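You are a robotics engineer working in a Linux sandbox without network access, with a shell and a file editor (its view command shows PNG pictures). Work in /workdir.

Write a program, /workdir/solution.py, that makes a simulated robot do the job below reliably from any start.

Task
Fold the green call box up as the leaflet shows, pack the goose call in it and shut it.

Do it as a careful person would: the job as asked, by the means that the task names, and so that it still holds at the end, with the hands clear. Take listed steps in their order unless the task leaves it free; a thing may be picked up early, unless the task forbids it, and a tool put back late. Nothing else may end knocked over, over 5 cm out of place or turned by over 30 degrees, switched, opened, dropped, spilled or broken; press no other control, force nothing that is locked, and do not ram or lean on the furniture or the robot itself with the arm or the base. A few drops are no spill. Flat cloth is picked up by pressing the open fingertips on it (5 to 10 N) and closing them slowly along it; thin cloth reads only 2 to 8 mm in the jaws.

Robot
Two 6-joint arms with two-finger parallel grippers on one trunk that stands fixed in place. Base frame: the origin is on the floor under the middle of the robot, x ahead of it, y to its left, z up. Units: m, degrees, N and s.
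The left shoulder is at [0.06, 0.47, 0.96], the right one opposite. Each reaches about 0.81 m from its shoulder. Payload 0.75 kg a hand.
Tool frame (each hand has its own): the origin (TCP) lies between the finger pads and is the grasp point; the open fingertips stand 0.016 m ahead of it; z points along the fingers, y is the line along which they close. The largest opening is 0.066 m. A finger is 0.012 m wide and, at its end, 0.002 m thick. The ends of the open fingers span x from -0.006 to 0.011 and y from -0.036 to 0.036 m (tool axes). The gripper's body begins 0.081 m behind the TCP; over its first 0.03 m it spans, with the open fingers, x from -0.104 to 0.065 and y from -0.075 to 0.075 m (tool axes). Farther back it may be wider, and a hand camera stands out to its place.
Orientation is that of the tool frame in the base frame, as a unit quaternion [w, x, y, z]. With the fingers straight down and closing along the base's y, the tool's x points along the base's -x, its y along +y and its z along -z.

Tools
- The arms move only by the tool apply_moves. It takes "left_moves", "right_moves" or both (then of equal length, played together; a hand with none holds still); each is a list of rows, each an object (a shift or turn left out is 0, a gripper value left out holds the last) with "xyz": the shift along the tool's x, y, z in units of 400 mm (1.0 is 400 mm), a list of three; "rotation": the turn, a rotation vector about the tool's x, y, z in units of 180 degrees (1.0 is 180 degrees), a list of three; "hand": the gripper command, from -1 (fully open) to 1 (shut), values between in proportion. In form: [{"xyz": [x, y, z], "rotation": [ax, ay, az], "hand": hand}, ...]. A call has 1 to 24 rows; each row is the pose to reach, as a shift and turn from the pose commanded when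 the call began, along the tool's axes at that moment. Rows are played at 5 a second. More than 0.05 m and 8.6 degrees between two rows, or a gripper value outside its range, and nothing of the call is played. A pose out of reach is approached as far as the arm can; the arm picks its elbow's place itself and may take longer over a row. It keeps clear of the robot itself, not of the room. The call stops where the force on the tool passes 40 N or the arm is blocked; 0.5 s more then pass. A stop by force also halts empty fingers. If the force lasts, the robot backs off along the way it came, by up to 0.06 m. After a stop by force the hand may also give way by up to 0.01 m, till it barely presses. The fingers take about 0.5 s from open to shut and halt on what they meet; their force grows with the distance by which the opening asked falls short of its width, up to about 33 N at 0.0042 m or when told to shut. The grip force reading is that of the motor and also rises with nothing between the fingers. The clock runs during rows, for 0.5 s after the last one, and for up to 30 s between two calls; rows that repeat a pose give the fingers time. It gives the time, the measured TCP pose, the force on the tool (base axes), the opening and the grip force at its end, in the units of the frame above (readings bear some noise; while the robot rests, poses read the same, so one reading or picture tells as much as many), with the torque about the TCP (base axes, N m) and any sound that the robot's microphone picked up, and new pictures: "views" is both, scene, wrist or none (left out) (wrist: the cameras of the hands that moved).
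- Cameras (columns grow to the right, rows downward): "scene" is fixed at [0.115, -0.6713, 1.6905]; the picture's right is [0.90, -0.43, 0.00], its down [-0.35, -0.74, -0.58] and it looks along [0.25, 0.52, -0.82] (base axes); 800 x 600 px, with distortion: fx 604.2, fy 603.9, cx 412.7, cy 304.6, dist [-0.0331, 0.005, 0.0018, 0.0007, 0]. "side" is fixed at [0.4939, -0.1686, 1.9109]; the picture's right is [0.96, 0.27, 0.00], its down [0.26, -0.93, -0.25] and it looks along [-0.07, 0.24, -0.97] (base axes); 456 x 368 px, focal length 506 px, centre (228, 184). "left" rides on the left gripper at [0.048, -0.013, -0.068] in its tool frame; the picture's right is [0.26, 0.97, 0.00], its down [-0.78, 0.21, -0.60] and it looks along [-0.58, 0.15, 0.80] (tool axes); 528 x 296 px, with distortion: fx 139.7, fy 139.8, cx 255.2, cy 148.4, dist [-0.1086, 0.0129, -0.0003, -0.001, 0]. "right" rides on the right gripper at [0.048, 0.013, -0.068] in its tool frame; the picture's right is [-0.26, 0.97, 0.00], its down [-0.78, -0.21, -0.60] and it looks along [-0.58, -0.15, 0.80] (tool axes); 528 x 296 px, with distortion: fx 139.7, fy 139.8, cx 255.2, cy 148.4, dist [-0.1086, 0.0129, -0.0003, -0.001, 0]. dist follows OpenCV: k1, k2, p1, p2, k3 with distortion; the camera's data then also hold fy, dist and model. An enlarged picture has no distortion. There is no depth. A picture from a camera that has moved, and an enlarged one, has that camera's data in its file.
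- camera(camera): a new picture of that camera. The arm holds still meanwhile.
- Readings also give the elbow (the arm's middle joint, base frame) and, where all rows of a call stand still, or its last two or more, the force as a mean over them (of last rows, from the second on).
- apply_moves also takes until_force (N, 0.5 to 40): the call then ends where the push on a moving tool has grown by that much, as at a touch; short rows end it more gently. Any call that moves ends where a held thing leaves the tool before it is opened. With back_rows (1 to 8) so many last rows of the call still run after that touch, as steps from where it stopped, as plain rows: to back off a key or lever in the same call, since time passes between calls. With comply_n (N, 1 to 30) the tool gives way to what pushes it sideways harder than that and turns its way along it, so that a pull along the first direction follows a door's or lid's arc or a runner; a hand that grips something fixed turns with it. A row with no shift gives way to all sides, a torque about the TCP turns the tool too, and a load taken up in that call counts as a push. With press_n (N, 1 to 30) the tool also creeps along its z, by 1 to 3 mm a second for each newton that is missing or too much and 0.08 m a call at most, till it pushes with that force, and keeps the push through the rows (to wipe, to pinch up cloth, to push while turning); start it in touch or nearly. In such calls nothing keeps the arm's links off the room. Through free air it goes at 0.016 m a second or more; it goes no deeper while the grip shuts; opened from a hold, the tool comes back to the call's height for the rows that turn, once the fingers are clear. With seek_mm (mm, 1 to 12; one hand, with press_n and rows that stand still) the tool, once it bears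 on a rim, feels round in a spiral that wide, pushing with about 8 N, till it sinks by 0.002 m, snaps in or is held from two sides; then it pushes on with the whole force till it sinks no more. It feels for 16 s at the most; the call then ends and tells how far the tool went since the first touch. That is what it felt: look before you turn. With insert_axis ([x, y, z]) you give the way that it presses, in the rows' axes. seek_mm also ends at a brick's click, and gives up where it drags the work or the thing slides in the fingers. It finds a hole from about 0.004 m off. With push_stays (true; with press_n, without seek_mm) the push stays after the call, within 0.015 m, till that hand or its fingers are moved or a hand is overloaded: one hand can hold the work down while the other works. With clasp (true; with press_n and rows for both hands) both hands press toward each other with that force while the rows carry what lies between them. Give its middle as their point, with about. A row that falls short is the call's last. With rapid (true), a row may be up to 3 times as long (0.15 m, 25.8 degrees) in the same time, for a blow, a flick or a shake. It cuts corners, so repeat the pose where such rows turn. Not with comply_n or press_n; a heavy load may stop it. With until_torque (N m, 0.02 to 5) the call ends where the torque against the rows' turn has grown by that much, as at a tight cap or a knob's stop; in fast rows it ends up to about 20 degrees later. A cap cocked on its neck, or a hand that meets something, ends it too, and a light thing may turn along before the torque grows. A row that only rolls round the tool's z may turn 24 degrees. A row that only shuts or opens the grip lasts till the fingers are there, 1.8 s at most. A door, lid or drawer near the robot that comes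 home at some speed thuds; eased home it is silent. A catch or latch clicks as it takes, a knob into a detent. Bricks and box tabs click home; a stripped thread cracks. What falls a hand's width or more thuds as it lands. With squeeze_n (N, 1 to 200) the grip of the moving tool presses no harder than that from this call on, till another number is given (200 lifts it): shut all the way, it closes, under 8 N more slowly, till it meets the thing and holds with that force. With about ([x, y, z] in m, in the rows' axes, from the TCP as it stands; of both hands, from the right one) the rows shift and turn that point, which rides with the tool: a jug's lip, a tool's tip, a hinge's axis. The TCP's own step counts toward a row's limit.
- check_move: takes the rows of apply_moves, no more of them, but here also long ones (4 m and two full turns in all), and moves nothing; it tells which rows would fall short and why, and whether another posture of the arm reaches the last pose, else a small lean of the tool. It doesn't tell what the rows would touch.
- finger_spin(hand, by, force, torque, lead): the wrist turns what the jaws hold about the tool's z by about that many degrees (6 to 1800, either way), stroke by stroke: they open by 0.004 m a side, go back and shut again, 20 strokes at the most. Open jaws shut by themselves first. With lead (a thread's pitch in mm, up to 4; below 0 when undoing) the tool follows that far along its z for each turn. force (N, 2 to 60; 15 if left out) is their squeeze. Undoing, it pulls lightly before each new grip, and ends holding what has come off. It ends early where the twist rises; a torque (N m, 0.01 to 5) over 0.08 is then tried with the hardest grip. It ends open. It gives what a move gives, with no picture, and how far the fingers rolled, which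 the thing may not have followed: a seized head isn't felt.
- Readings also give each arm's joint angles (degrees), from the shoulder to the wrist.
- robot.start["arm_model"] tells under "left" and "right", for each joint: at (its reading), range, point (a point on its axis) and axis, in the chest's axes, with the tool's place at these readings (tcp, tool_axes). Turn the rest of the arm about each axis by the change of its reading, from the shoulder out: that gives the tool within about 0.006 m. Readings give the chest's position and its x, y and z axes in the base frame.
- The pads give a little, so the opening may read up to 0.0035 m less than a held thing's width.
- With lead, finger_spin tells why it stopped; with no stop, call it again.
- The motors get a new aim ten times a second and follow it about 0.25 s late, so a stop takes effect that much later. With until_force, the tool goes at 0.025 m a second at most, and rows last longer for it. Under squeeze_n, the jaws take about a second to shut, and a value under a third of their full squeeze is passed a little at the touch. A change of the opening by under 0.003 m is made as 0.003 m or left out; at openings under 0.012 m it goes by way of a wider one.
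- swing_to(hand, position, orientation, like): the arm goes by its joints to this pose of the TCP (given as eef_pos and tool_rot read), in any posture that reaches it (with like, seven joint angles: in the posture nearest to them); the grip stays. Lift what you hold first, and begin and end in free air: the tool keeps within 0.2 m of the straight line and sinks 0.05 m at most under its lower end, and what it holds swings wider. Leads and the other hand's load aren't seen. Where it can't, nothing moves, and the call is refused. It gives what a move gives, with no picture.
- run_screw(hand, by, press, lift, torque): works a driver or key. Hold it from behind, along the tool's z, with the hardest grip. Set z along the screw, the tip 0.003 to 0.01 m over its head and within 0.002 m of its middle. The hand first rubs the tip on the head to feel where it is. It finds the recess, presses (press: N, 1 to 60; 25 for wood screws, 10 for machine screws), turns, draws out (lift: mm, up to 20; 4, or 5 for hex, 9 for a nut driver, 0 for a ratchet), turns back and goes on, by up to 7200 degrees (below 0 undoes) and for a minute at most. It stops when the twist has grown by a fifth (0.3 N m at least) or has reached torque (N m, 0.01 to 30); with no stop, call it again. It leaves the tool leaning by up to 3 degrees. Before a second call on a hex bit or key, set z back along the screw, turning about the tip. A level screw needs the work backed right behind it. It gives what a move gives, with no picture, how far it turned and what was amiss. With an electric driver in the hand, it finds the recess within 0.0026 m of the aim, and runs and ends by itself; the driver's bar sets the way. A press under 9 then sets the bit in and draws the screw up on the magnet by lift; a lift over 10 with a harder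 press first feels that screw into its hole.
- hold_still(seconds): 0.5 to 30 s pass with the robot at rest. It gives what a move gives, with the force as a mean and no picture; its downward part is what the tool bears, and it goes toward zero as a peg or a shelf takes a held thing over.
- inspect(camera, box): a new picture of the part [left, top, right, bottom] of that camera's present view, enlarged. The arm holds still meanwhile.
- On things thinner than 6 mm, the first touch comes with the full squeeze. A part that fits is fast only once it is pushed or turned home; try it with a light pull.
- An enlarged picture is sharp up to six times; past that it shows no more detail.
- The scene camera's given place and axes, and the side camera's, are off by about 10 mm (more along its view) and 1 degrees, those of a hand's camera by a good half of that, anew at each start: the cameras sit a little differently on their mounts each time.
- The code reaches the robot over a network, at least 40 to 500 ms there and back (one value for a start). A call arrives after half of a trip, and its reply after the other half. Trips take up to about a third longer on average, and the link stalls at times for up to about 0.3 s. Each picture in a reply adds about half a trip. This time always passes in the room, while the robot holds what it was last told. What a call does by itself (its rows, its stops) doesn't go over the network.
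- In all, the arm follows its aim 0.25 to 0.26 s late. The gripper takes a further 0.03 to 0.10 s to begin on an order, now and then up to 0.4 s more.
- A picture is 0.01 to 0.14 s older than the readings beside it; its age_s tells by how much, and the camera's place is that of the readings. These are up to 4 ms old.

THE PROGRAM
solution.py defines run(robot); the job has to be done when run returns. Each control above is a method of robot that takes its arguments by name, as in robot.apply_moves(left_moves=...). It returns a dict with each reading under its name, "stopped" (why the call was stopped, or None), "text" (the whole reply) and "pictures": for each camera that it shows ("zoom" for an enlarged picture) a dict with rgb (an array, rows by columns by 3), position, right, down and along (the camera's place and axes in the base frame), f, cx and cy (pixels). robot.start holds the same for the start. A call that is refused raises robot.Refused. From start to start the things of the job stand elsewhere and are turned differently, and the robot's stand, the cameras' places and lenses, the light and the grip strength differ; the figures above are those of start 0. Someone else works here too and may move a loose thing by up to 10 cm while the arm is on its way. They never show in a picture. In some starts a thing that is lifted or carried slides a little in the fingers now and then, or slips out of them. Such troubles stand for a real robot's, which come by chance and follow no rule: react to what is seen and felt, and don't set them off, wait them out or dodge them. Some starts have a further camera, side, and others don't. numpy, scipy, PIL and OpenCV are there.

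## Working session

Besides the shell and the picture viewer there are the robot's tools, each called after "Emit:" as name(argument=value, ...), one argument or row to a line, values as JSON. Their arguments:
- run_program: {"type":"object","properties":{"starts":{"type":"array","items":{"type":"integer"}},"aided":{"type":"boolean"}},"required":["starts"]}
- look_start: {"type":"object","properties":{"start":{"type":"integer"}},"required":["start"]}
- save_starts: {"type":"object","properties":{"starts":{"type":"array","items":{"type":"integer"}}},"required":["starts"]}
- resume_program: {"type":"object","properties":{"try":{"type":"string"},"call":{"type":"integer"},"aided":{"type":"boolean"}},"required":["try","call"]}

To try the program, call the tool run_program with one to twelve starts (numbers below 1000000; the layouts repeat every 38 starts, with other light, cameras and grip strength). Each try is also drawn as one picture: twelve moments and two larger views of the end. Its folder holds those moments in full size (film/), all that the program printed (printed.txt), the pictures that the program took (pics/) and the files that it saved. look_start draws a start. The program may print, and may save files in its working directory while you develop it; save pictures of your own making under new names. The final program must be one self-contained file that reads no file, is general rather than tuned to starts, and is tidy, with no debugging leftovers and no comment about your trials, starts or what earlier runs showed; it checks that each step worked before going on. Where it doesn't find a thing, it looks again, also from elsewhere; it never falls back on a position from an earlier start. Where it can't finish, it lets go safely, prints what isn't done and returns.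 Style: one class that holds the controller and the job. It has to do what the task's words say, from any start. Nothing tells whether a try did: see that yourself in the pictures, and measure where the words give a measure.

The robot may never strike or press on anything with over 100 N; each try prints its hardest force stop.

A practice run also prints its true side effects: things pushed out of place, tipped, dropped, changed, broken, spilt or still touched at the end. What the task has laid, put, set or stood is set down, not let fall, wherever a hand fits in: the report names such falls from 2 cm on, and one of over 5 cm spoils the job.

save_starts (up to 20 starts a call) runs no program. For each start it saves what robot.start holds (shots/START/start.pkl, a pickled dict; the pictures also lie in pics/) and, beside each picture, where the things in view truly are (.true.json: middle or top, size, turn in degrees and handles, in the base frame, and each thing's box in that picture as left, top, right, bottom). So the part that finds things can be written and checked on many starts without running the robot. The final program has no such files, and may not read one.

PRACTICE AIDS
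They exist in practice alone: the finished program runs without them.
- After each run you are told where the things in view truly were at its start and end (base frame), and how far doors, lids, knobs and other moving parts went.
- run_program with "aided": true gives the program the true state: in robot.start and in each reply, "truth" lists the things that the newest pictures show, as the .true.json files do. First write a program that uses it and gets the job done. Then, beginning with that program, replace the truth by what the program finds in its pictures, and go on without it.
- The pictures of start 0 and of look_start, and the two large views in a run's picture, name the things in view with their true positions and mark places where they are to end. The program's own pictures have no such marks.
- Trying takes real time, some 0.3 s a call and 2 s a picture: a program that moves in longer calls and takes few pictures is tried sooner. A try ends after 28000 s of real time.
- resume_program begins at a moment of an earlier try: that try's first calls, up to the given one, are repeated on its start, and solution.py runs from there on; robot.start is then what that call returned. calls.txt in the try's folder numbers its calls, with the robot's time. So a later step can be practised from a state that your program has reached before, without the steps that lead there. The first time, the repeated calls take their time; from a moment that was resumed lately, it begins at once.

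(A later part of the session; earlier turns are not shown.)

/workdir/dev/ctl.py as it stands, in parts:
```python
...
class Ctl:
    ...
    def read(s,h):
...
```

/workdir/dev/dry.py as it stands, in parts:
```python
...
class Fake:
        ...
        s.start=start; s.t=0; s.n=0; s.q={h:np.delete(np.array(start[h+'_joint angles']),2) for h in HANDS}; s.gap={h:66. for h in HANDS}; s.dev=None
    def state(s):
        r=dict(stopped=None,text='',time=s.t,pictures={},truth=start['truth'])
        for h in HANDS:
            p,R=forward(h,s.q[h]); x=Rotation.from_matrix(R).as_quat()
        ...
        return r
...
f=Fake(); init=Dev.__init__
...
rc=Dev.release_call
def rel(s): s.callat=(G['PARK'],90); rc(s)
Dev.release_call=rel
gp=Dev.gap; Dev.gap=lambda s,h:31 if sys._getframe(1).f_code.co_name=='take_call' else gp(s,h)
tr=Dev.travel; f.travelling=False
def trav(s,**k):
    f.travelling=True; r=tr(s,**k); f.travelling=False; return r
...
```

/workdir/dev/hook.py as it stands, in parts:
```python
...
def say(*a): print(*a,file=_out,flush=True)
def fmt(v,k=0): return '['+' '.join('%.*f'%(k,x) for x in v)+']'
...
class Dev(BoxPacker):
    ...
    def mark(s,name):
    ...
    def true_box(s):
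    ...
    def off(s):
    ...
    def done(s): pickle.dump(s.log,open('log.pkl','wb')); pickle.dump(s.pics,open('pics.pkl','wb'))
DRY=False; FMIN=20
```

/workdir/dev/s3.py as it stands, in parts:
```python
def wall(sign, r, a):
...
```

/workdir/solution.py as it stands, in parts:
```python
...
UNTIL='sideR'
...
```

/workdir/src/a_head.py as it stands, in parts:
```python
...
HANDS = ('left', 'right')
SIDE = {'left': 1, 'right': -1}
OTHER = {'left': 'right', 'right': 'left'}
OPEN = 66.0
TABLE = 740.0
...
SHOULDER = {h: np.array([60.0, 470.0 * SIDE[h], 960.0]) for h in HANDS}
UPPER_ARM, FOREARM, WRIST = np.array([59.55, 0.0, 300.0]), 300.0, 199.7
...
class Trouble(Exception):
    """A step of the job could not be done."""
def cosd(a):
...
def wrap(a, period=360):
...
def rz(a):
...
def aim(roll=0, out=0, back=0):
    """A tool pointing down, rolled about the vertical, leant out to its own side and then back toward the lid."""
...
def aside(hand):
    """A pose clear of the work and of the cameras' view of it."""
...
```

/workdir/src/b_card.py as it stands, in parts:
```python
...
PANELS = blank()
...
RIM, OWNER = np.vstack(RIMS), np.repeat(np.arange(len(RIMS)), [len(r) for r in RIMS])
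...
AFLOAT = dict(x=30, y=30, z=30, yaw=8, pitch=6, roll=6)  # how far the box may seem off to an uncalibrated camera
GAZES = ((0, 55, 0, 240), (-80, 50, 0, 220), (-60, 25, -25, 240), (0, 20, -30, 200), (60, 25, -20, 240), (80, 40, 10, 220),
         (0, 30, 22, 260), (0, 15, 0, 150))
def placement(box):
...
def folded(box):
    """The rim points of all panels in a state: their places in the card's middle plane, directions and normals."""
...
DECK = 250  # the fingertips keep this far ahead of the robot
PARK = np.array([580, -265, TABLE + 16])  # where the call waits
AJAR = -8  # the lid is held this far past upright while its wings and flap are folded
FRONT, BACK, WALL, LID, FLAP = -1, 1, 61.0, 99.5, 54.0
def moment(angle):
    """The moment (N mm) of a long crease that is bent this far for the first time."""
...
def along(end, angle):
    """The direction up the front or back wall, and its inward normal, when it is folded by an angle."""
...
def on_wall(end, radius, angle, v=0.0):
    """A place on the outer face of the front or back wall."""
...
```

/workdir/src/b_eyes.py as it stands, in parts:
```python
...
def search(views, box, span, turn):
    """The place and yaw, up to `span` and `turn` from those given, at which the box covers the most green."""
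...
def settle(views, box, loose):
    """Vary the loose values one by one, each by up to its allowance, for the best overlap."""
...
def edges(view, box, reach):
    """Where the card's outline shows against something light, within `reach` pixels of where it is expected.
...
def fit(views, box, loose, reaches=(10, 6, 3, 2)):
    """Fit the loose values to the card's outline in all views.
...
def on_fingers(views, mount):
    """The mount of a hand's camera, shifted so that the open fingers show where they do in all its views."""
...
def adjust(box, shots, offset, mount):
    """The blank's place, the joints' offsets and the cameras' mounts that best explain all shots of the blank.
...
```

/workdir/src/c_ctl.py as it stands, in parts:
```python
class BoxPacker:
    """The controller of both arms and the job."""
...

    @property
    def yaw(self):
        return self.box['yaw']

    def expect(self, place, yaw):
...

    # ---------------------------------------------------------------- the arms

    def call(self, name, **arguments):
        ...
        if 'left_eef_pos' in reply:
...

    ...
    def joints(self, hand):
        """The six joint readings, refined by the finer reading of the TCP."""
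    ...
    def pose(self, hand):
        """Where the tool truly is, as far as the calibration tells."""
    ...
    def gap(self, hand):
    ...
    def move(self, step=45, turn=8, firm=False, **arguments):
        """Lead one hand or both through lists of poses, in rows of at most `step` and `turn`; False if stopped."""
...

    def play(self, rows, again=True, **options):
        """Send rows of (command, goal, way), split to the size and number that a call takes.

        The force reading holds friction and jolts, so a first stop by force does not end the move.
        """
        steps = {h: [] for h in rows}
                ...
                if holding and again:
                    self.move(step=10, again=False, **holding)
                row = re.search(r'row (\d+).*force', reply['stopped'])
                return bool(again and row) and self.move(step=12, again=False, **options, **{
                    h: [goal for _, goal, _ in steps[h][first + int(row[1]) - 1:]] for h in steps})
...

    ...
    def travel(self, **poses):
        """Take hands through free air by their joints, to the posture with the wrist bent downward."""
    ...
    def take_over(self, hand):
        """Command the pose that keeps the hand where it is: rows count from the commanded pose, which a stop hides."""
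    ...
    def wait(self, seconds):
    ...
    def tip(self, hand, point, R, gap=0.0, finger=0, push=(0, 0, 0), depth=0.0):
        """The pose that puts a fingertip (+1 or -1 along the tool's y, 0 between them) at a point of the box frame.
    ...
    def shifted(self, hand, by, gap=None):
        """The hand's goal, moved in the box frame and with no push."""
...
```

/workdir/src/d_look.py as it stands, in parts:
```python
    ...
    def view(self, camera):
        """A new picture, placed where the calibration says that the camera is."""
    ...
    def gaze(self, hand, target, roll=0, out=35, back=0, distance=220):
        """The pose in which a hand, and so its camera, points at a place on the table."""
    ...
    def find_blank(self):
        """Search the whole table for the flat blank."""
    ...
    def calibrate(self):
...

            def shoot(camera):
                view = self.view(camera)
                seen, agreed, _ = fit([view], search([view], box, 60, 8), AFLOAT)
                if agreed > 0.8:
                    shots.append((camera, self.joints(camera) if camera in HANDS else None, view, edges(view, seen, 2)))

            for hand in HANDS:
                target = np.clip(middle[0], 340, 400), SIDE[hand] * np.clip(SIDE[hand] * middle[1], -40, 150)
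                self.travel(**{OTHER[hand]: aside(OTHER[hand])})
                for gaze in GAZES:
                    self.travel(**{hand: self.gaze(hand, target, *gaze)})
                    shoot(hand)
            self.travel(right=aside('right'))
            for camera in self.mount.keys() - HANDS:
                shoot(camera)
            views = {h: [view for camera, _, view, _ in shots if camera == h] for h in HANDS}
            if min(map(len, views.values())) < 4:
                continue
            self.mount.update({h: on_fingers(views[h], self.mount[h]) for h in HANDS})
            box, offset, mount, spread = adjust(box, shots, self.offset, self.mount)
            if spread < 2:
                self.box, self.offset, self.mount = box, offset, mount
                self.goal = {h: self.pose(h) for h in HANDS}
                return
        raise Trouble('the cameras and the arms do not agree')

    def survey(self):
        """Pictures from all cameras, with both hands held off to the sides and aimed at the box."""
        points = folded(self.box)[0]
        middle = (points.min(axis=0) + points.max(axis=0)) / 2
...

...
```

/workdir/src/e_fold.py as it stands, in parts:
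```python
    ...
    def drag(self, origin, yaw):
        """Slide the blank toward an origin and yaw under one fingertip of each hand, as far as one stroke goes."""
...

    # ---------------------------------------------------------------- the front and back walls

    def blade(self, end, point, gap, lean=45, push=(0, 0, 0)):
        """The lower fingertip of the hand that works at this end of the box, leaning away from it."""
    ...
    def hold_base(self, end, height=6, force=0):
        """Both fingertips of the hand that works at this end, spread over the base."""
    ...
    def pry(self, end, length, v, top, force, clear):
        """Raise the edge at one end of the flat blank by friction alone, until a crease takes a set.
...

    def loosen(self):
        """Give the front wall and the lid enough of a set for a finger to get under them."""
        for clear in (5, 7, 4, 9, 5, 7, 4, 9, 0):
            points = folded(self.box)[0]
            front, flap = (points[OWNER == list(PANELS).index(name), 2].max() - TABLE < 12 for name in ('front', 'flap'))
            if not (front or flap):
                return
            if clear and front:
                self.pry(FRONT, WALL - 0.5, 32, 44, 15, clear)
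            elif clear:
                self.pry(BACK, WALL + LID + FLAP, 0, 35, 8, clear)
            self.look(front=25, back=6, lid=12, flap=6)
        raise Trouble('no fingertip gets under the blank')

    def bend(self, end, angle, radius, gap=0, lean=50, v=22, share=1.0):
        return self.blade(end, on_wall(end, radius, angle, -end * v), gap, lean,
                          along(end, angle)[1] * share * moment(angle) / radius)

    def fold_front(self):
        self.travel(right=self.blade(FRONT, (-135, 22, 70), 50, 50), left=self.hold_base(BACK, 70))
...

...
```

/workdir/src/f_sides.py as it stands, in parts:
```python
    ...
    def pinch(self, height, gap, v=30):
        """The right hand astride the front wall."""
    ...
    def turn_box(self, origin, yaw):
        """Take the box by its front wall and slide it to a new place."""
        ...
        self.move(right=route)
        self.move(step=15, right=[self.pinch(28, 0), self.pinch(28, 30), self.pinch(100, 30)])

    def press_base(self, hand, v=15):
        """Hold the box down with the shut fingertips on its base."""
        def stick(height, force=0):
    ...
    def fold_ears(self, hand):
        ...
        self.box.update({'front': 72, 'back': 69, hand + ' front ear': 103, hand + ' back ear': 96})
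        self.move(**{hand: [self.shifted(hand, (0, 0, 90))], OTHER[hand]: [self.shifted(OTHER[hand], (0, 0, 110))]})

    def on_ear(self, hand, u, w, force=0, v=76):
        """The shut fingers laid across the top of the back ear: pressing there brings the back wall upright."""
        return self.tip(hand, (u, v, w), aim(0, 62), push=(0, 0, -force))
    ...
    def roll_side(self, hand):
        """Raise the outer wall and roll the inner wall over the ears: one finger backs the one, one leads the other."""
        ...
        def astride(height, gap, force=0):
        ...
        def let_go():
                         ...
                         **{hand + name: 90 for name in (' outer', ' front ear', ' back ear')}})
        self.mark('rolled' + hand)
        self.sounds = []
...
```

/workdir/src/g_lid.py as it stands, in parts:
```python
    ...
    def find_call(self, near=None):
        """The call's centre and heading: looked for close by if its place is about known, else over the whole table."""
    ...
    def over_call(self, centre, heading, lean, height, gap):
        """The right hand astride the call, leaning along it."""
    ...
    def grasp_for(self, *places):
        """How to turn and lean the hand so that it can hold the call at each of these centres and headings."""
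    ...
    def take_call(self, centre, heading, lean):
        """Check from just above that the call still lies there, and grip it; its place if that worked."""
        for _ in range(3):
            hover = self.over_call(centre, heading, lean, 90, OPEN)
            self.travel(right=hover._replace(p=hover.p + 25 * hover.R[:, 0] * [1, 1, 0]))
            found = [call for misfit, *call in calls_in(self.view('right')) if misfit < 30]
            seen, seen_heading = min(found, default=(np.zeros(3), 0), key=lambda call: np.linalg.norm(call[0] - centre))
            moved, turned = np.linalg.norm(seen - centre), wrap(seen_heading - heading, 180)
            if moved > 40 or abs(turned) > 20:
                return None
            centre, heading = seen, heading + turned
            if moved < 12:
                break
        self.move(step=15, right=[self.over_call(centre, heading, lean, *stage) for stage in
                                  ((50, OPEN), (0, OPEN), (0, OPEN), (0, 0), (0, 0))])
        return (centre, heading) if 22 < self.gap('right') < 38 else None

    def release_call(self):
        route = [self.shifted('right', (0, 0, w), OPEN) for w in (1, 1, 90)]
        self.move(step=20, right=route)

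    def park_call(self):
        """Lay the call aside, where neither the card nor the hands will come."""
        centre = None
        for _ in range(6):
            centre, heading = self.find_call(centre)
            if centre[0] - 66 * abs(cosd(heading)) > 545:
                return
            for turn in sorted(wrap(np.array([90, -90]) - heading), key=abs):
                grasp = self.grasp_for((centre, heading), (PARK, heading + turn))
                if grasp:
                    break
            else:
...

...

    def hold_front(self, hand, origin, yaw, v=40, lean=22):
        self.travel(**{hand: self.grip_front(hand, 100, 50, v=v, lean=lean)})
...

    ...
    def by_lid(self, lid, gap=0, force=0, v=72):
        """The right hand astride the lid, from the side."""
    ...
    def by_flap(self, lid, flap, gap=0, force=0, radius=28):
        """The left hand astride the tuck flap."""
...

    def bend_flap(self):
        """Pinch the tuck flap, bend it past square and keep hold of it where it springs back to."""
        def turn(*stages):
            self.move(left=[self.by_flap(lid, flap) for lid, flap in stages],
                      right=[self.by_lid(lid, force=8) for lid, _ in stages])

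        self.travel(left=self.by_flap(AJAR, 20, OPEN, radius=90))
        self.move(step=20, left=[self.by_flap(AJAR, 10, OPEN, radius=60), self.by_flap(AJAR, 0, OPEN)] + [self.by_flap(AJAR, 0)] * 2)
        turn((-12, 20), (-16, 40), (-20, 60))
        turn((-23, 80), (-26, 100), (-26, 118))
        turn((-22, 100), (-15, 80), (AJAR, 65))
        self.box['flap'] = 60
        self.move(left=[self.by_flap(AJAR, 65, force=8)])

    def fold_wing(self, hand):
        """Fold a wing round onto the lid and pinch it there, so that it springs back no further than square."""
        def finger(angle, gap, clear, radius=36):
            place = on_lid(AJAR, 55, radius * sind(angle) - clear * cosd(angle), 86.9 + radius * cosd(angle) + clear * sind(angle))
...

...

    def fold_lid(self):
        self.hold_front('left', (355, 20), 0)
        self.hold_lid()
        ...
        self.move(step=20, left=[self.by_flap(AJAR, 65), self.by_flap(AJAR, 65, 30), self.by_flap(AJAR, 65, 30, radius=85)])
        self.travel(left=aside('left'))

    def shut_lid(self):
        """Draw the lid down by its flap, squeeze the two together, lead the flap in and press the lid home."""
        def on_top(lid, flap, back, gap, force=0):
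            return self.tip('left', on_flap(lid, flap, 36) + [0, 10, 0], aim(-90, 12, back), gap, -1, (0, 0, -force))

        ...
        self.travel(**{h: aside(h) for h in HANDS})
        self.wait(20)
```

```bash
cd /workdir && python3 - <<'E'
import re
def sub(f,a,b,n=1):
    s=open(f).read(); assert s.count(a)>=1,(f,a); open(f,'w').write(s.replace(a,b) if n==0 else s.replace(a,b,n))
# controller: which stops are retried
sub('src/c_ctl.py','''    def play(self, rows, again=True, **options):
        """Send rows of (command, goal, way), split to the size and number that a call takes.

        The force reading holds friction and jolts, so a first stop by force does not end the move.
        """''','''    def play(self, rows, again='.', **options):
        """Send rows of (command, goal, way), split to the size and number that a call takes.

        The readings hold friction and jolts, so a first stop whose reason matches `again` does not end the move.
        """''')
sub('src/c_ctl.py','''                    self.move(step=10, again=False, **holding)
                row = re.search(r'row (\\d+).*force', reply['stopped'])
                return bool(again and row) and self.move(step=12, again=False, **options, **{''','''                    self.move(step=10, again=None, **holding)
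                row = again and re.search(r'row (\\d+).*' + again, reply['stopped'])
                return bool(row) and self.move(step=12, again=None, **options, **{''')
s=open('src/d_look.py').read()
i=s.index('    def survey(self):')
s=s[:i]+'''    def survey(self, out, back, distance):
        """Pictures from all cameras, with both hands held off to the sides and aimed at the box."""
        points = folded(self.box)[0]
        middle = (points.min(axis=0) + points.max(axis=0)) / 2
        target = np.clip(middle[:2], (330, -60), (430, 160))
        self.travel(**{h: self.gaze(h, target + (0, 25 * SIDE[h]), 0, out, back, distance) for h in HANDS})
        return [self.view(camera) for camera in self.mount]

    def look(self, **unsure):
        """Find the box again, and the angles of its creases: those named may be so far from what is expected."""
        loose = {'x': 12, 'y': 12, 'yaw': 5, **{name: unsure.get(name.replace(' ', '_'), 4) for name in list(PANELS)[1:]}}
        for stand in ((45, -5, 300), (55, -20, 320), (38, 8, 340)):
            views = self.survey(*stand)
            for span, turn in ((30, 12), (130, 40)):
                box = settle(views, search(views, self.box, span, turn), {n: a for n, a in loose.items() if a > 4})
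                box, agreed, self.sure = fit(views, box, {name: min(a, 20) for name, a in loose.items()})
                self.agreed = agreed
                if agreed > 0.7:
                    self.box = box
                    return
        raise Trouble('the box is not to be seen in a shape that is known')
'''
open('src/d_look.py','w').write(s)

s=open('src/e_fold.py').read()
i=s.index('    def loosen(self):'); j=s.index('    def bend(self')
s=s[:i]+'''    def loosen(self):
        """Give the front wall and the lid enough of a set for a finger to get under them."""
        for clear in (5, 7, 4, 9, 5, 7, 4, 9, 0):
            self.lay_blank()
            points = folded(self.box)[0]
            front, flap = (points[OWNER == list(PANELS).index(name), 2].max() - TABLE < 12 for name in ('front', 'flap'))
            if not (front or flap):
                return
            if clear and front:
                self.pry(FRONT, WALL - 0.5, 32, 44, 15, clear)
            elif clear:
                self.pry(BACK, WALL + LID + FLAP, 0, 35, 8, clear)
            self.look(front=25, back=6, lid=12, flap=6)
        raise Trouble('no fingertip gets under the blank')

'''+s[j:]
s=s.replace('''    # ---------------------------------------------------------------- the front and back walls
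''','''    def lay_blank(self):
        """Bring the blank to where both hands can work on it, with its lid to the left."""
        for _ in range(8):
            if abs(wrap(self.yaw - 95)) < 6 and np.linalg.norm(self.origin - FLAT_PLACE) < 25:
                return
            self.drag(FLAT_PLACE, 95)
            self.look()
        raise Trouble('the blank does not follow the fingers')

    # ---------------------------------------------------------------- the front and back walls
''')
i=s.index('    def fold_front(self):')
s=s[:i]+'''    def ease_front(self):
        """The right hand's way back from the overbent front wall."""
        return [self.bend(FRONT, a, 44, 0, 52, share=max(0, a - 90) / 60) for a in range(135, 60, -10)]

    def fold_front(self):
        self.travel(right=self.blade(FRONT, (-135, 22, 70), 50, 50), left=self.hold_base(BACK, 70))
        self.move(step=20, right=[self.blade(FRONT, (-125, 22, 14), 50, 50)], left=[self.hold_base(BACK, 15)])
        self.move(step=4, right=[self.blade(FRONT, (u, 22, 5), 50, 50) for u in (-118, -102)],
                  left=[self.hold_base(BACK, force=10)])
        self.move(step=10, right=[self.blade(FRONT, on_wall(FRONT, WALL, a, 22) + [9, 0, -7.5], 55 - a / 3, 55 - a / 3,
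                                             along(FRONT, a)[1] * moment(a) / WALL) for a in (23, 31)])
        self.move(right=[self.bend(FRONT, a, 44, 25, min(40 + a / 10, 52)) for a in range(40, 131, 10)])
        self.move(right=self.ease_front()[1:] + [self.blade(FRONT, (-115, 22, 85), 0, 52)],
                  left=[self.hold_base(BACK, 12), self.hold_base(BACK, 90)])
        self.box.update({'front': 74, **{h + ' front ear': -10 for h in HANDS}})
        self.look(front=70)
        return self.box['front'] > 55

    def fold_back(self):
        """Lift the lid, reach under it to the back wall and bend that, while the front wall holds the box down."""
        def lid(a):
            up, inward = along(BACK, 1.66 * a)
            return self.blade(BACK, on_wall(BACK, WALL, a) + 92 * up, OPEN, 45, inward * moment(a) / 150)

        self.travel(left=self.blade(BACK, (285, 0, 70), OPEN), right=self.blade(FRONT, (-115, 22, 85), 0, 52))
        self.move(step=15, left=[self.blade(BACK, (285, 0, 14), OPEN)], right=self.ease_front()[::-1] + [self.bend(FRONT, 140, 44, 0, 52)])
        self.move(step=6, left=[self.blade(BACK, (u, 0, 5), OPEN) for u in (278, 252)])
        self.move(left=[self.blade(BACK, (238, 0, 60), OPEN), lid(25)], step=15)
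        self.move(left=[lid(a) for a in range(32, 65, 8)], step=15)
        self.move(left=[lid(a) for a in (52, 40, 30)] + [self.blade(BACK, (235, 0, 150), OPEN),
                        self.blade(BACK, (240, -22, 100), 0, 50), self.blade(BACK, (235, -22, 25), 0, 50)], step=25)
        self.move(left=[self.blade(BACK, (110, -22, 25), 0, 50)], step=15)
        self.move(left=[self.bend(BACK, a, 53) for a in (*range(50, 125, 10), 128, 135, 142)])
        self.wait(30)
        self.move(left=[self.bend(BACK, a, 53, share=max(0, a - 90) / 60) for a in range(135, 60, -10)], right=self.ease_front())
        self.move(left=[self.shifted('left', (60, 0, 20))], right=[self.shifted('right', (-40, 0, 40))])
        self.box.update({'front': 88, 'back': 83, 'lid': -10, **{h + ear: a for h in HANDS for ear, a in ((' front ear', -13), (' back ear', -6))}})
        self.look(front=20, back=80, lid=20, flap=10)
        return self.box['front'] > 72 and self.box['back'] > 68
'''
open('src/e_fold.py','w').write(s)

s=open('src/f_sides.py').read()
s=s.replace('''        self.move(step=15, right=[self.pinch(28, 0), self.pinch(28, 30), self.pinch(100, 30)])
''','''        self.move(step=15, right=[self.pinch(28, 0), self.pinch(28, 30), self.pinch(100, 30)])
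        self.look()
        return np.linalg.norm(self.origin - origin) < 20 and abs(wrap(self.yaw - yaw)) < 6
''')
s=s.replace('''OTHER[hand]: [self.shifted(OTHER[hand], (0, 0, 110))]})
''','''OTHER[hand]: [self.shifted(OTHER[hand], (0, 0, 110))]})
        self.look(front=15, back=15, **{hand + '_front_ear': 100, hand + '_back_ear': 100})
        return min(self.box[hand + ' front ear'], self.box[hand + ' back ear']) > 75
''')
i=s.index("        self.mark('rolled'")
s=s[:i]+'''        self.sounds.clear()
        for force in (14, 19, 22, 22):
            self.move(**{hand: [astride(28, 0)] * 3})
            self.move(step=2, **{hand: [astride(26, 0, force / 2), astride(17, 0, force)]})
            if 'click' in self.sounds:
                break
            self.move(**{hand: [astride(18, 16), astride(30, 16)]})
        self.move(step=15, **{hand: [astride(20, 30), astride(100, 30)]})
        if hand == 'left':
            self.move(**{other: [self.on_ear(other, 10, 70), self.on_ear(other, -10, 110, v=125)]})
        if 'click' in self.sounds:
            self.move(**{hand: [self.on_ear(hand, -5, 110, v=82), self.on_ear(hand, -5, 74, v=82)]})
            self.move(step=3, **{hand: [self.on_ear(hand, -5, 65, 8, 82)] * 2})
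            self.move(step=20, **{hand: [self.on_ear(hand, -5, 80, v=82), self.on_ear(hand, -5, 110, v=110)]})
        else:
            self.box.update({hand + name: 50 for name in (' outer', ' top', ' inner')})
        if hand == 'right':
            let_go()
        self.look(front=15, back=15, **{hand + '_outer': 40})
        return 'click' in self.sounds and self.box[hand + ' outer'] > 78
'''
open('src/f_sides.py','w').write(s)
sub('src/b_card.py',"PARK = np.array","FLAT_PLACE, WORK_PLACE = np.array([335, 50, TABLE]), np.array([385, 0, TABLE])\nPARK = np.array")
E
grep -n "front\|^#11[6-9]\|^#12[0-9]" runs/052_start1/out.txt | cut -c1-200 | head -30; sed -n '/== wings/,$p' runs/052_start1/out.txt | cut -c1-200
```

```text
80:#117 L[13 -19 71] e[-2 3 1] R[-135 24 71] e[-0 2 1] |
81:#118 L[14 -19 14] e[-1 3 -1] R[-125 23 13] e[-0 2 -1] |
82:#119 L[15 -19 7] e[0 3 1] F[5 4 23] R[-102 22 4] e[-0 0 -1] | box=(341,54,741,93)
83:#120 R[-94 21 23] e[1 -1 -1] | F=31
84:#121 R[-75 23 40] e[-0 1 1] | F=59
85:#122 R[-49 21 49] e[4 -2 3] | F=95
86:#123 R[-25 14 39] e[6 -8 -2] | F=128
87:#124 R[-16 14 29] e[3 -8 -2] F[-18 -10 20] | F=144 Lfe=-18 Rfe=-18
88:#125 L[74 -23 94] e[-1 -1 -2] R[-12 14 29] e[6 -8 -2] g0.0 | F=147 Lfe=-25 Rfe=-25 Ro=1 Rt=0 box=(341,55,741,93)
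89:== front call 125 t=201
90:#126 L[282 -2 69] e[-3 -2 -1] |
91:#127 L[285 -0 15] e[0 -0 1] |
92:#128 L[253 2 5] e[0 1 -1] |
93:#129 L[181 -3 87] e[5 -3 -0] | B=14 Lfe=-26 Lid=32 Rfe=-26 Ro=0 T=1 box=(341,55,741,92)
155:  look 0.93 [0.3 -0.3 -0.4] {'left back ear': (105, 98, 2), 'right front ear': (117, 103, 10)}
182:  look 0.88 [0.1 -0.3 -0.3] {'right front ear': (117, 103, 4), 'right back ear': (100, 94, 3)}
279:  look 1.09 [3.0 2.9 0.4] {'left front ear': (89, 140, 4), 'left back ear': (90, 139, 4), 'left top': (56, 49, 3), 'left inner': (66, 77, 3), 'left wing': (139, -53, 4), 'right top': (73, 95, 3), 
== wings call 289 t=591
#290 R[192 326 168] e[5 3 -2] |
#292 R[201 339 95] e[2 0 -0] F[-20 6 0] |
#294 R[233 316 3] e[-0 2 -2] g30.7 | call=(577,-277,756,-90,1)
#295 R[236 314 83] e[2 -1 3] g30.7 | call=(579,-274,836,-90,1)
#296 R[-47 208 79] e[-1 -2 -4] g30.7 | call=(291,-170,831,-89,19)
#297 R[10 -0 21] e[-0 -0 -2] g30.7 F[-9 18 3] | call=(346,38,773,-89,19)
#298 R[11 -2 10] e[1 -2 0] g30.7 F[-8 18 6] | call=(347,39,762,-89,19)
#299 R[-66 198 127] e[0 -2 -1] | Lo=44 Lt=50 T=52 box=(336,38,741,0) call=(353,40,759,-89)
#300 L[-15 243 199] e[-0 -0 -1] R[-20 209 199] e[1 0 -1] | Lid=-7
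  look 0.71 [2.3 3.8 0.4] {'left wing': (139, 10, 2), 'right top': (74, 93, 3), 'right inner': (116, 87, 3), 'right wing': (81, 87, 2)}
== packed call 304 t=619
#305 L[29 39 222] e[-1 -1 0] F[-11 11 -4] R[-0 131 84] e[-0 1 -1] g0.0 | B=89
#306 L[57 11 188] e[1 1 1] F[-14 14 -3] R[-0 95 71] e[-0 -1 -1] g0.0 |
#307 R[-0 96 65] e[-0 -0 -0] g0.0 F[-5 1 22] | Ri=85 Rt=94
#308 L[69 11 163] e[2 0 -2] F[15 -14 0] | B=90 Lid=6 T=62
#309 L[33 10 144] e[2 0 1] | B=89 Li=63 Lw=5 Lid=23 T=72
#310 L[12 10 128] e[-3 -0 1] | Li=67 Lw=6 Lid=40 Rw=88 T=82
#311 L[-1 8 114] e[-7 -2 -1] | Li=68 Lid=54 Rw=89 T=99
#312 L[-7 8 104] e[-5 -2 -3] | Li=69 Lw=5 Lid=59 T=112
#313 L[-6 10 98] e[1 -1 -1] | B=88 Lfe=91 Li=72 Lw=2 Lid=63 T=118
#314 L[-5 12 92] e[6 1 2] | Lfe=92 Li=74 Lw=-7 Lid=67 T=122 box=(336,39,741,0)
#315 L[-2 12 91] e[7 1 4] | Lfe=94 Lw=-6 T=102
#316 L[-0 11 86] e[11 1 4] F[-1 10 14] | Lfe=95 Li=86 Lw=-10 Lid=72 T=101
#317 L[-1 11 82] e[12 1 10] F[-4 18 23] | B=87 Lfe=96 Li=94 Lw=-32 Lid=76 T=99
#318 L[-2 11 79] e[12 0 18] | Lfe=98 Li=92 Lw=-61 Lid=80 T=97 box=(336,38,741,0) stopped in row 2 (left hand): the force on the tool passed its limit at 40 N (the readings are from after the 
#319 | Lfe=100 Li=86 Lw=-57 Lid=79
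#320 | Lfe=102 Li=85 Lw=-54
#321 R[0 96 65] e[0 -0 -0] g0.0 F[5 -4 19] | Lfe=104 Li=84 Lw=-50 Lid=78 Rbe=89 Rfe=89 Ri=84 Rt=95
#322 L[-2 11 76] e[12 0 15] F[2 14 34] | Lfe=105 Li=98 Lw=-66 Lid=83 T=94
#323 | F=88 Lbe=137 Lfe=139 Lw=-54 Lid=89 T=89 box=(335,38,741,0) call=(353,31,759,-95)
#324 L[-13 9 122] e[1 -0 2] R[-0 136 105] e[-0 -0 0] g0.0 | B=88 Lfe=140 Li=77 Lw=-53 T=90 box=(327,37,741,3) call=(345,31,759,-93)
#325 L[4 371 203] e[2 -1 -1] R[-4 421 206] e[-0 -0 2] | Lbe=139 Lo=41 Lt=49
#326 |
#327 L[-16 268 177] e[0 1 0] R[-20 209 201] e[1 2 2] |
  look 1.09 [3.0 2.9 0.4] {'left front ear': (89, 140, 4), 'left back ear': (90, 139, 4), 'left top': (56, 49, 3), 'left inner': (66, 77, 3), 'left wing': (139, -53, 4), 'right top': (73, 95, 3), 'rig
== shut call 331 t=688
```

```bash
cd /workdir && python3 --version && python3 - <<'E'
def sub(f,a,b,n=1):
    s=open(f).read(); assert s.count(a)>=1,(f,a); open(f,'w').write(s.replace(a,b) if n==0 else s.replace(a,b,n))
s=open('src/g_lid.py').read()
i=s.index('    def park_call(self):'); j=s.index('    def hold_front(')
s=s[:i]+'''    def carry(self, route, step=30):
        """Take the call along a route; False if it has slipped out of the fingers."""
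        self.move(step=step, again='force', right=route)
        return self.gap('right') > 22

    def lay_call(self, centre, heading):
        """Carry the call low over the table to its waiting place; gives where to look for it next."""
        for turn in sorted(wrap(np.array([90, -90]) - heading), key=abs):
            grasp = self.grasp_for((centre, heading), (PARK, heading + turn))
            if grasp:
                break
        else:
            raise Trouble('the goose call is out of reach')
        heading, lean = heading + grasp[0], grasp[1]
        held = self.take_call(centre, heading, lean)
        if held:
            middle = np.r_[min(500, (centre[0] + PARK[0]) / 2), (centre[1:] + PARK[1:]) / 2]
            route = [(*held, 14), (middle, heading + turn / 2, 14), (PARK, heading + turn, 14)]
            if self.carry([self.over_call(p, a, lean, w, 0) for p, a, w in route]):
                self.carry([self.over_call(PARK, heading + turn, lean, 0, 0)] * 2, step=5)
            centre = self.pose('right').p
        self.release_call()
        return centre

    def park_call(self):
        """Lay the call aside, where neither the card nor the hands will come."""
        centre = None
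        for _ in range(4):
            centre, heading = self.find_call(centre)
            if centre[0] - 66 * abs(cosd(heading)) > 545:
                return True
            centre = self.lay_call(centre, heading)

    def put_call_in(self, centre, heading):
        """Carry the call low to the side of the box, then over its wall, and lay it on the base."""
        def held(u, height, gap=0, v=0):
            return self.tip('right', (u, v, 19 + height), aim(-90, 0, -20), gap, depth=12)

        beside = self.origin + rz(self.yaw) @ [-40, -205, 16]
        if self.in_box_frame(centre)[1] < -170:
            route = [self.over_call(centre, heading, 0, 14, 0), self.over_call(beside, self.yaw + 90, 0, 14, 0)]
        else:
            route = [self.over_call(p, a, 0, 75, 0) for p, a in ((centre, heading), (beside, self.yaw + 90))]
        if not (self.carry(route) and self.carry([held(-45, 70, v=200), held(-35, 70), held(0, 55), held(6, 15)])
                and self.carry([held(6, 2)] * 2, step=4)):
            centre = self.pose('right').p
            self.move(step=20, right=[self.shifted('right', (-30, 0, 60), 0)])
            return centre
        self.move(step=20, right=[held(6, 2, 40), held(6, 2, 40), held(-5, 50, 40), held(-50, 110, 40)])
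        return self.origin

    def pack_call(self):
        centre = PARK
        for _ in range(6):
            centre, heading = self.find_call(centre)
            if (np.abs(self.in_box_frame(centre)[:2]) < (40, 70)).all():
                self.travel(right=self.tip('right', (-70, 200, 160), aim(0, 20, -20), OPEN))
                return True
            heading = 80 + wrap(heading - 80, 180)
            if np.linalg.norm(centre + [0, 0, WRIST] - SHOULDER['right']) > 585:
                centre = self.lay_call(centre, heading)
                continue
            held = self.take_call(centre, heading, 0)
            if held:
                centre = self.put_call_in(*held)
            else:
                self.release_call()

'''+s[j:]
i=s.index('    def bend_flap(self):'); j=s.index('    def fold_wing(')
s=s[:i]+'''    def bend_flap(self):
        """Pinch the tuck flap, bend it past square and keep hold of it where it springs back to."""
        def turn(*stages):
            self.move(left=[self.by_flap(lid, max(flap, first)) for lid, flap in stages],
                      right=[self.by_lid(lid, force=8) for lid, _ in stages])

        first = self.box['flap']
        self.travel(left=self.by_flap(AJAR, max(first, 20), OPEN, radius=90))
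        self.move(step=20, left=[self.by_flap(AJAR, max(first, 10), OPEN, radius=60), self.by_flap(AJAR, first, OPEN)]
                  + [self.by_flap(AJAR, first)] * 2)
        turn((-12, 20), (-16, 40), (-20, 60))
        turn((-23, 80), (-26, 100), (-26, 118))
        turn((-22, 100), (-15, 80), (AJAR, 65))
        self.box['flap'] = 60
        self.move(left=[self.by_flap(AJAR, 65, force=8)])

'''+s[j:]
import re
s=re.sub(r"        self\.mark\('\w+'\)\n",'',s)
s=s.replace("self.hold_front('left', (355, 20), 0)","self.hold_front('left', (362, 20), 0)")
s=s.replace('''        self.travel(left=aside('left'))

    def shut_lid''','''        self.travel(left=aside('left'))
        self.look(lid=15, flap=50, left_wing=90, right_wing=90)
        return self.box['flap'] > 40 and min(self.box[h + ' wing'] for h in HANDS) > 70

    def shut_lid''')
s=s.replace('''        self.wait(20)
''','''        self.wait(20)
        self.look(lid=60, left_wing=90, right_wing=90)
        return self.box['lid'] > 82 and min(self.box[h + ' wing'] for h in HANDS) > 70
''')
open('src/g_lid.py','w').write(s)
sub('src/c_ctl.py','''    # ---------------------------------------------------------------- the arms
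''','''    def in_box_frame(self, point):
        return rz(self.yaw).T @ (point - self.origin)

    # ---------------------------------------------------------------- the arms
''')
sub('src/d_look.py','''        for _ in range(3):
            box, shots = self.find_blank(), []
            middle = placement(box)[0] + rz(box['yaw']) @ [60, 0, 0]

            def shoot(camera):
                view = self.view(camera)
                seen, agreed, _ = fit([view], search([view], box, 60, 8), AFLOAT)
                if agreed > 0.8:
                    shots.append((camera, self.joints(camera) if camera in HANDS else None, view, edges(view, seen, 2)))

            for hand in HANDS:
                target = np.clip(middle[0], 340, 400), SIDE[hand] * np.clip(SIDE[hand] * middle[1], -40, 150)
                self.travel(**{OTHER[hand]: aside(OTHER[hand])})
                for gaze in GAZES:
                    self.travel(**{hand: self.gaze(hand, target, *gaze)})
                    shoot(hand)
            self.travel(right=aside('right'))
            for camera in self.mount.keys() - HANDS:
                shoot(camera)
            views = {h: [view for camera, _, view, _ in shots if camera == h] for h in HANDS}
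            if min(map(len, views.values())) < 4:
                continue
            self.mount.update({h: on_fingers(views[h], self.mount[h]) for h in HANDS})
            box, offset, mount, spread = adjust(box, shots, self.offset, self.mount)
            if spread < 2:
                self.box, self.offset, self.mount = box, offset, mount
                self.goal = {h: self.pose(h) for h in HANDS}
                return
        raise Trouble('the cameras and the arms do not agree')
''','''        def shoot(camera):
            view = self.view(camera)
            seen, agreed, _ = fit([view], search([view], box, 60, 8), AFLOAT)
            if agreed > 0.8:
                shots.append((camera, self.joints(camera) if camera in HANDS else None, view, edges(view, seen, 2)))

        for hand in HANDS:
            self.take_over(hand)
        box, shots = self.find_blank(), []
        middle = placement(box)[0] + rz(box['yaw']) @ [60, 0, 0]
        for hand in HANDS:
            target = np.clip(middle[0], 340, 400), SIDE[hand] * np.clip(SIDE[hand] * middle[1], -40, 150)
            self.travel(**{OTHER[hand]: aside(OTHER[hand])})
            for gaze in GAZES:
                self.travel(**{hand: self.gaze(hand, target, *gaze)})
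                shoot(hand)
        self.travel(right=aside('right'))
        for camera in self.mount.keys() - HANDS:
            shoot(camera)
        views = {h: [view for camera, _, view, _ in shots if camera == h] for h in HANDS}
        if min(map(len, views.values())) < 4:
            return False
        self.mount.update({h: on_fingers(views[h], self.mount[h]) for h in HANDS})
        box, offset, mount, spread = adjust(box, shots, self.offset, self.mount)
        if spread < 2:
            self.box, self.offset, self.mount = box, offset, mount
            self.goal = {h: self.pose(h) for h in HANDS}
        return spread < 2
''')
sub('src/e_fold.py','''    def fold_front(self):
''','''    def fold_front(self):
        self.look()
        self.loosen()
''')
open('src/h_job.py','w').write('''
    # ---------------------------------------------------------------- the job

    def steps(self):
        """What is to be done, in the leaflet's order. Each step checks its own work and tells whether it is right."""
        return [('find the blank', self.calibrate),
                ('lay the call aside', self.park_call),
                ('fold the front wall', self.fold_front),
                ('fold the back wall', self.fold_back),
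                ('turn the box', lambda: self.turn_box(WORK_PLACE, 0)),
                ('fold the left ears', lambda: self.fold_ears('left')),
                ('fold the right ears', lambda: self.fold_ears('right')),
                ('lock the left side', lambda: self.roll_side('left')),
                ('lock the right side', lambda: self.roll_side('right')),
                ('fold the wings and the flap', self.fold_lid),
                ('pack the call', self.pack_call),
                ('shut the lid', self.shut_lid)]

    def withdraw(self):
        """Let go of the card and take the hands away."""
        for hand in HANDS:
            try:
                self.take_over(hand)
                self.move(step=15, **{hand: [self.shifted(hand, (0, 0, w), OPEN) for w in (0, 0, 80)]})
                self.travel(**{hand: aside(hand)})
            except (Trouble, self.robot.Refused):
                print('The %s hand could not be taken away.' % hand)

    def run(self):
        todo = self.steps()
        try:
            while todo:
                if not any(todo[0][1]() for _ in range(3)):
                    raise Trouble('three attempts did not do it')
                todo.pop(0)
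            print('The box is folded, packed and shut.')
        except (Trouble, self.robot.Refused) as trouble:
            print('Not done: %s (%s).' % (', '.join(name for name, _ in todo), trouble))
            self.withdraw()


def run(robot):
    BoxPacker(robot).run()
''')
open('dev/s9.py','w').write('''NAMES='cal parked front walls faced earsL earsR sideL sideR wings packed shut'.split()
class Dev2(Dev):
    def look(c,**k):
        try: BoxPacker.look(c,**k)
        except Trouble: say('  look 0.00 [] {}'); raise
        if DRY:
            if 'flap' in k and 'front' in k and c.box['back']<20: c.box.update(**({'lid':8} if c.box['front']>5 else {'front':18}))
            return
        if not c.T: say('  look %.2f [] {}'%c.agreed); say('  SEEN',{n:round(a) for n,a in c.box.items() if k.get(n.replace(' ','_')) or n in('x','y','yaw')}); return
        seen=dict(c.box); c.true_box(); true=dict(c.box); c.box=seen
        d={n:seen[n]-true[n] for n in seen}
        say('  look %.2f'%c.agreed,fmt([d['x'],d['y'],wrap(d['yaw'])],1),{n:(round(seen[n]),round(true[n]),round(c.sure[n])) for n in list(PANELS)[1:] if abs(d[n])>5})
        if np.hypot(d['x'],d['y'])>6: say('LOOKOFF%.0f'%np.hypot(d['x'],d['y']))
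    def steps(c):
        def wrapped(n,f):
            def g():
                ok=f()
                if n=='cal': say('offset',*[fmt(c.offset[h],2) for h in HANDS]); c.off()
                if ok or DRY: c.mark(n)
                else: say('FAILED-'+n)
                return ok or DRY
            return g
        S=[(a,wrapped(n,f)) for n,(a,f) in zip(NAMES,super().steps())]
        return S[([None]+NAMES).index(MARK):NAMES.index(UNTIL or 'shut')+1]
def run(robot):
    global FMIN; FMIN=16
    c=Dev2(robot)
    try: c.run()
    finally: c.done()
''')
E
sed -i 's/grep -h "Trouble\\|Error\\|not done"/grep -h "Trouble\\|Error\\|Not done"/' dev/sum.sh; tail -1 dev/sum.sh
python3 - <<'E'
s=open('/workdir/dev/dry.py').read()
s=s.replace("def rel(s): s.callat=(G['PARK'],90); rc(s)\nDev.release_call=rel","def rel(s): s.callat=(G['PARK'],90); rc(s)\nDev.release_call=rel\npc=Dev.put_call_in\ndef pci(s,*a): r=pc(s,*a); s.callat=(s.origin+[5,0,16],90); return r\nDev.put_call_in=pci")
s=s.replace("co_name=='take_call'","co_name in('take_call','carry')")
s=s.replace("def state(s):\n        r=dict(stopped=None,","def state(s):\n        r=dict(heard='click',stopped=None,")
open('/workdir/dev/dry.py','w').write(s)
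E
cd /workdir; python3 dev/mk.py s9.py && python3 dev/dry.py 1
```

```text
Python 3.13.15
grep -h "Trouble\|Error\|Not done" $r/printed.txt | tail -1; done
== cal call 22 t=47
== parked call 29 t=64
== front call 63 t=151
== walls call 75 t=208
== faced call 80 t=222
== earsL call 100 t=283
== earsR call 120 t=343
  #133 ['roll_side:1010'] {'left jump': -21}
== sideL call 144 t=391
  #153 ['roll_side:1010'] {'right jump': -21}
== sideR call 164 t=431
  #180 ['bend_flap:1188'] {'left box': 17}
  #183 ['turn:1184'] {'left deck': 7}
== wings call 197 t=510
== packed call 206 t=534
== shut call 225 t=592
The box is folded, packed and shut.
time 592 calls 225
```

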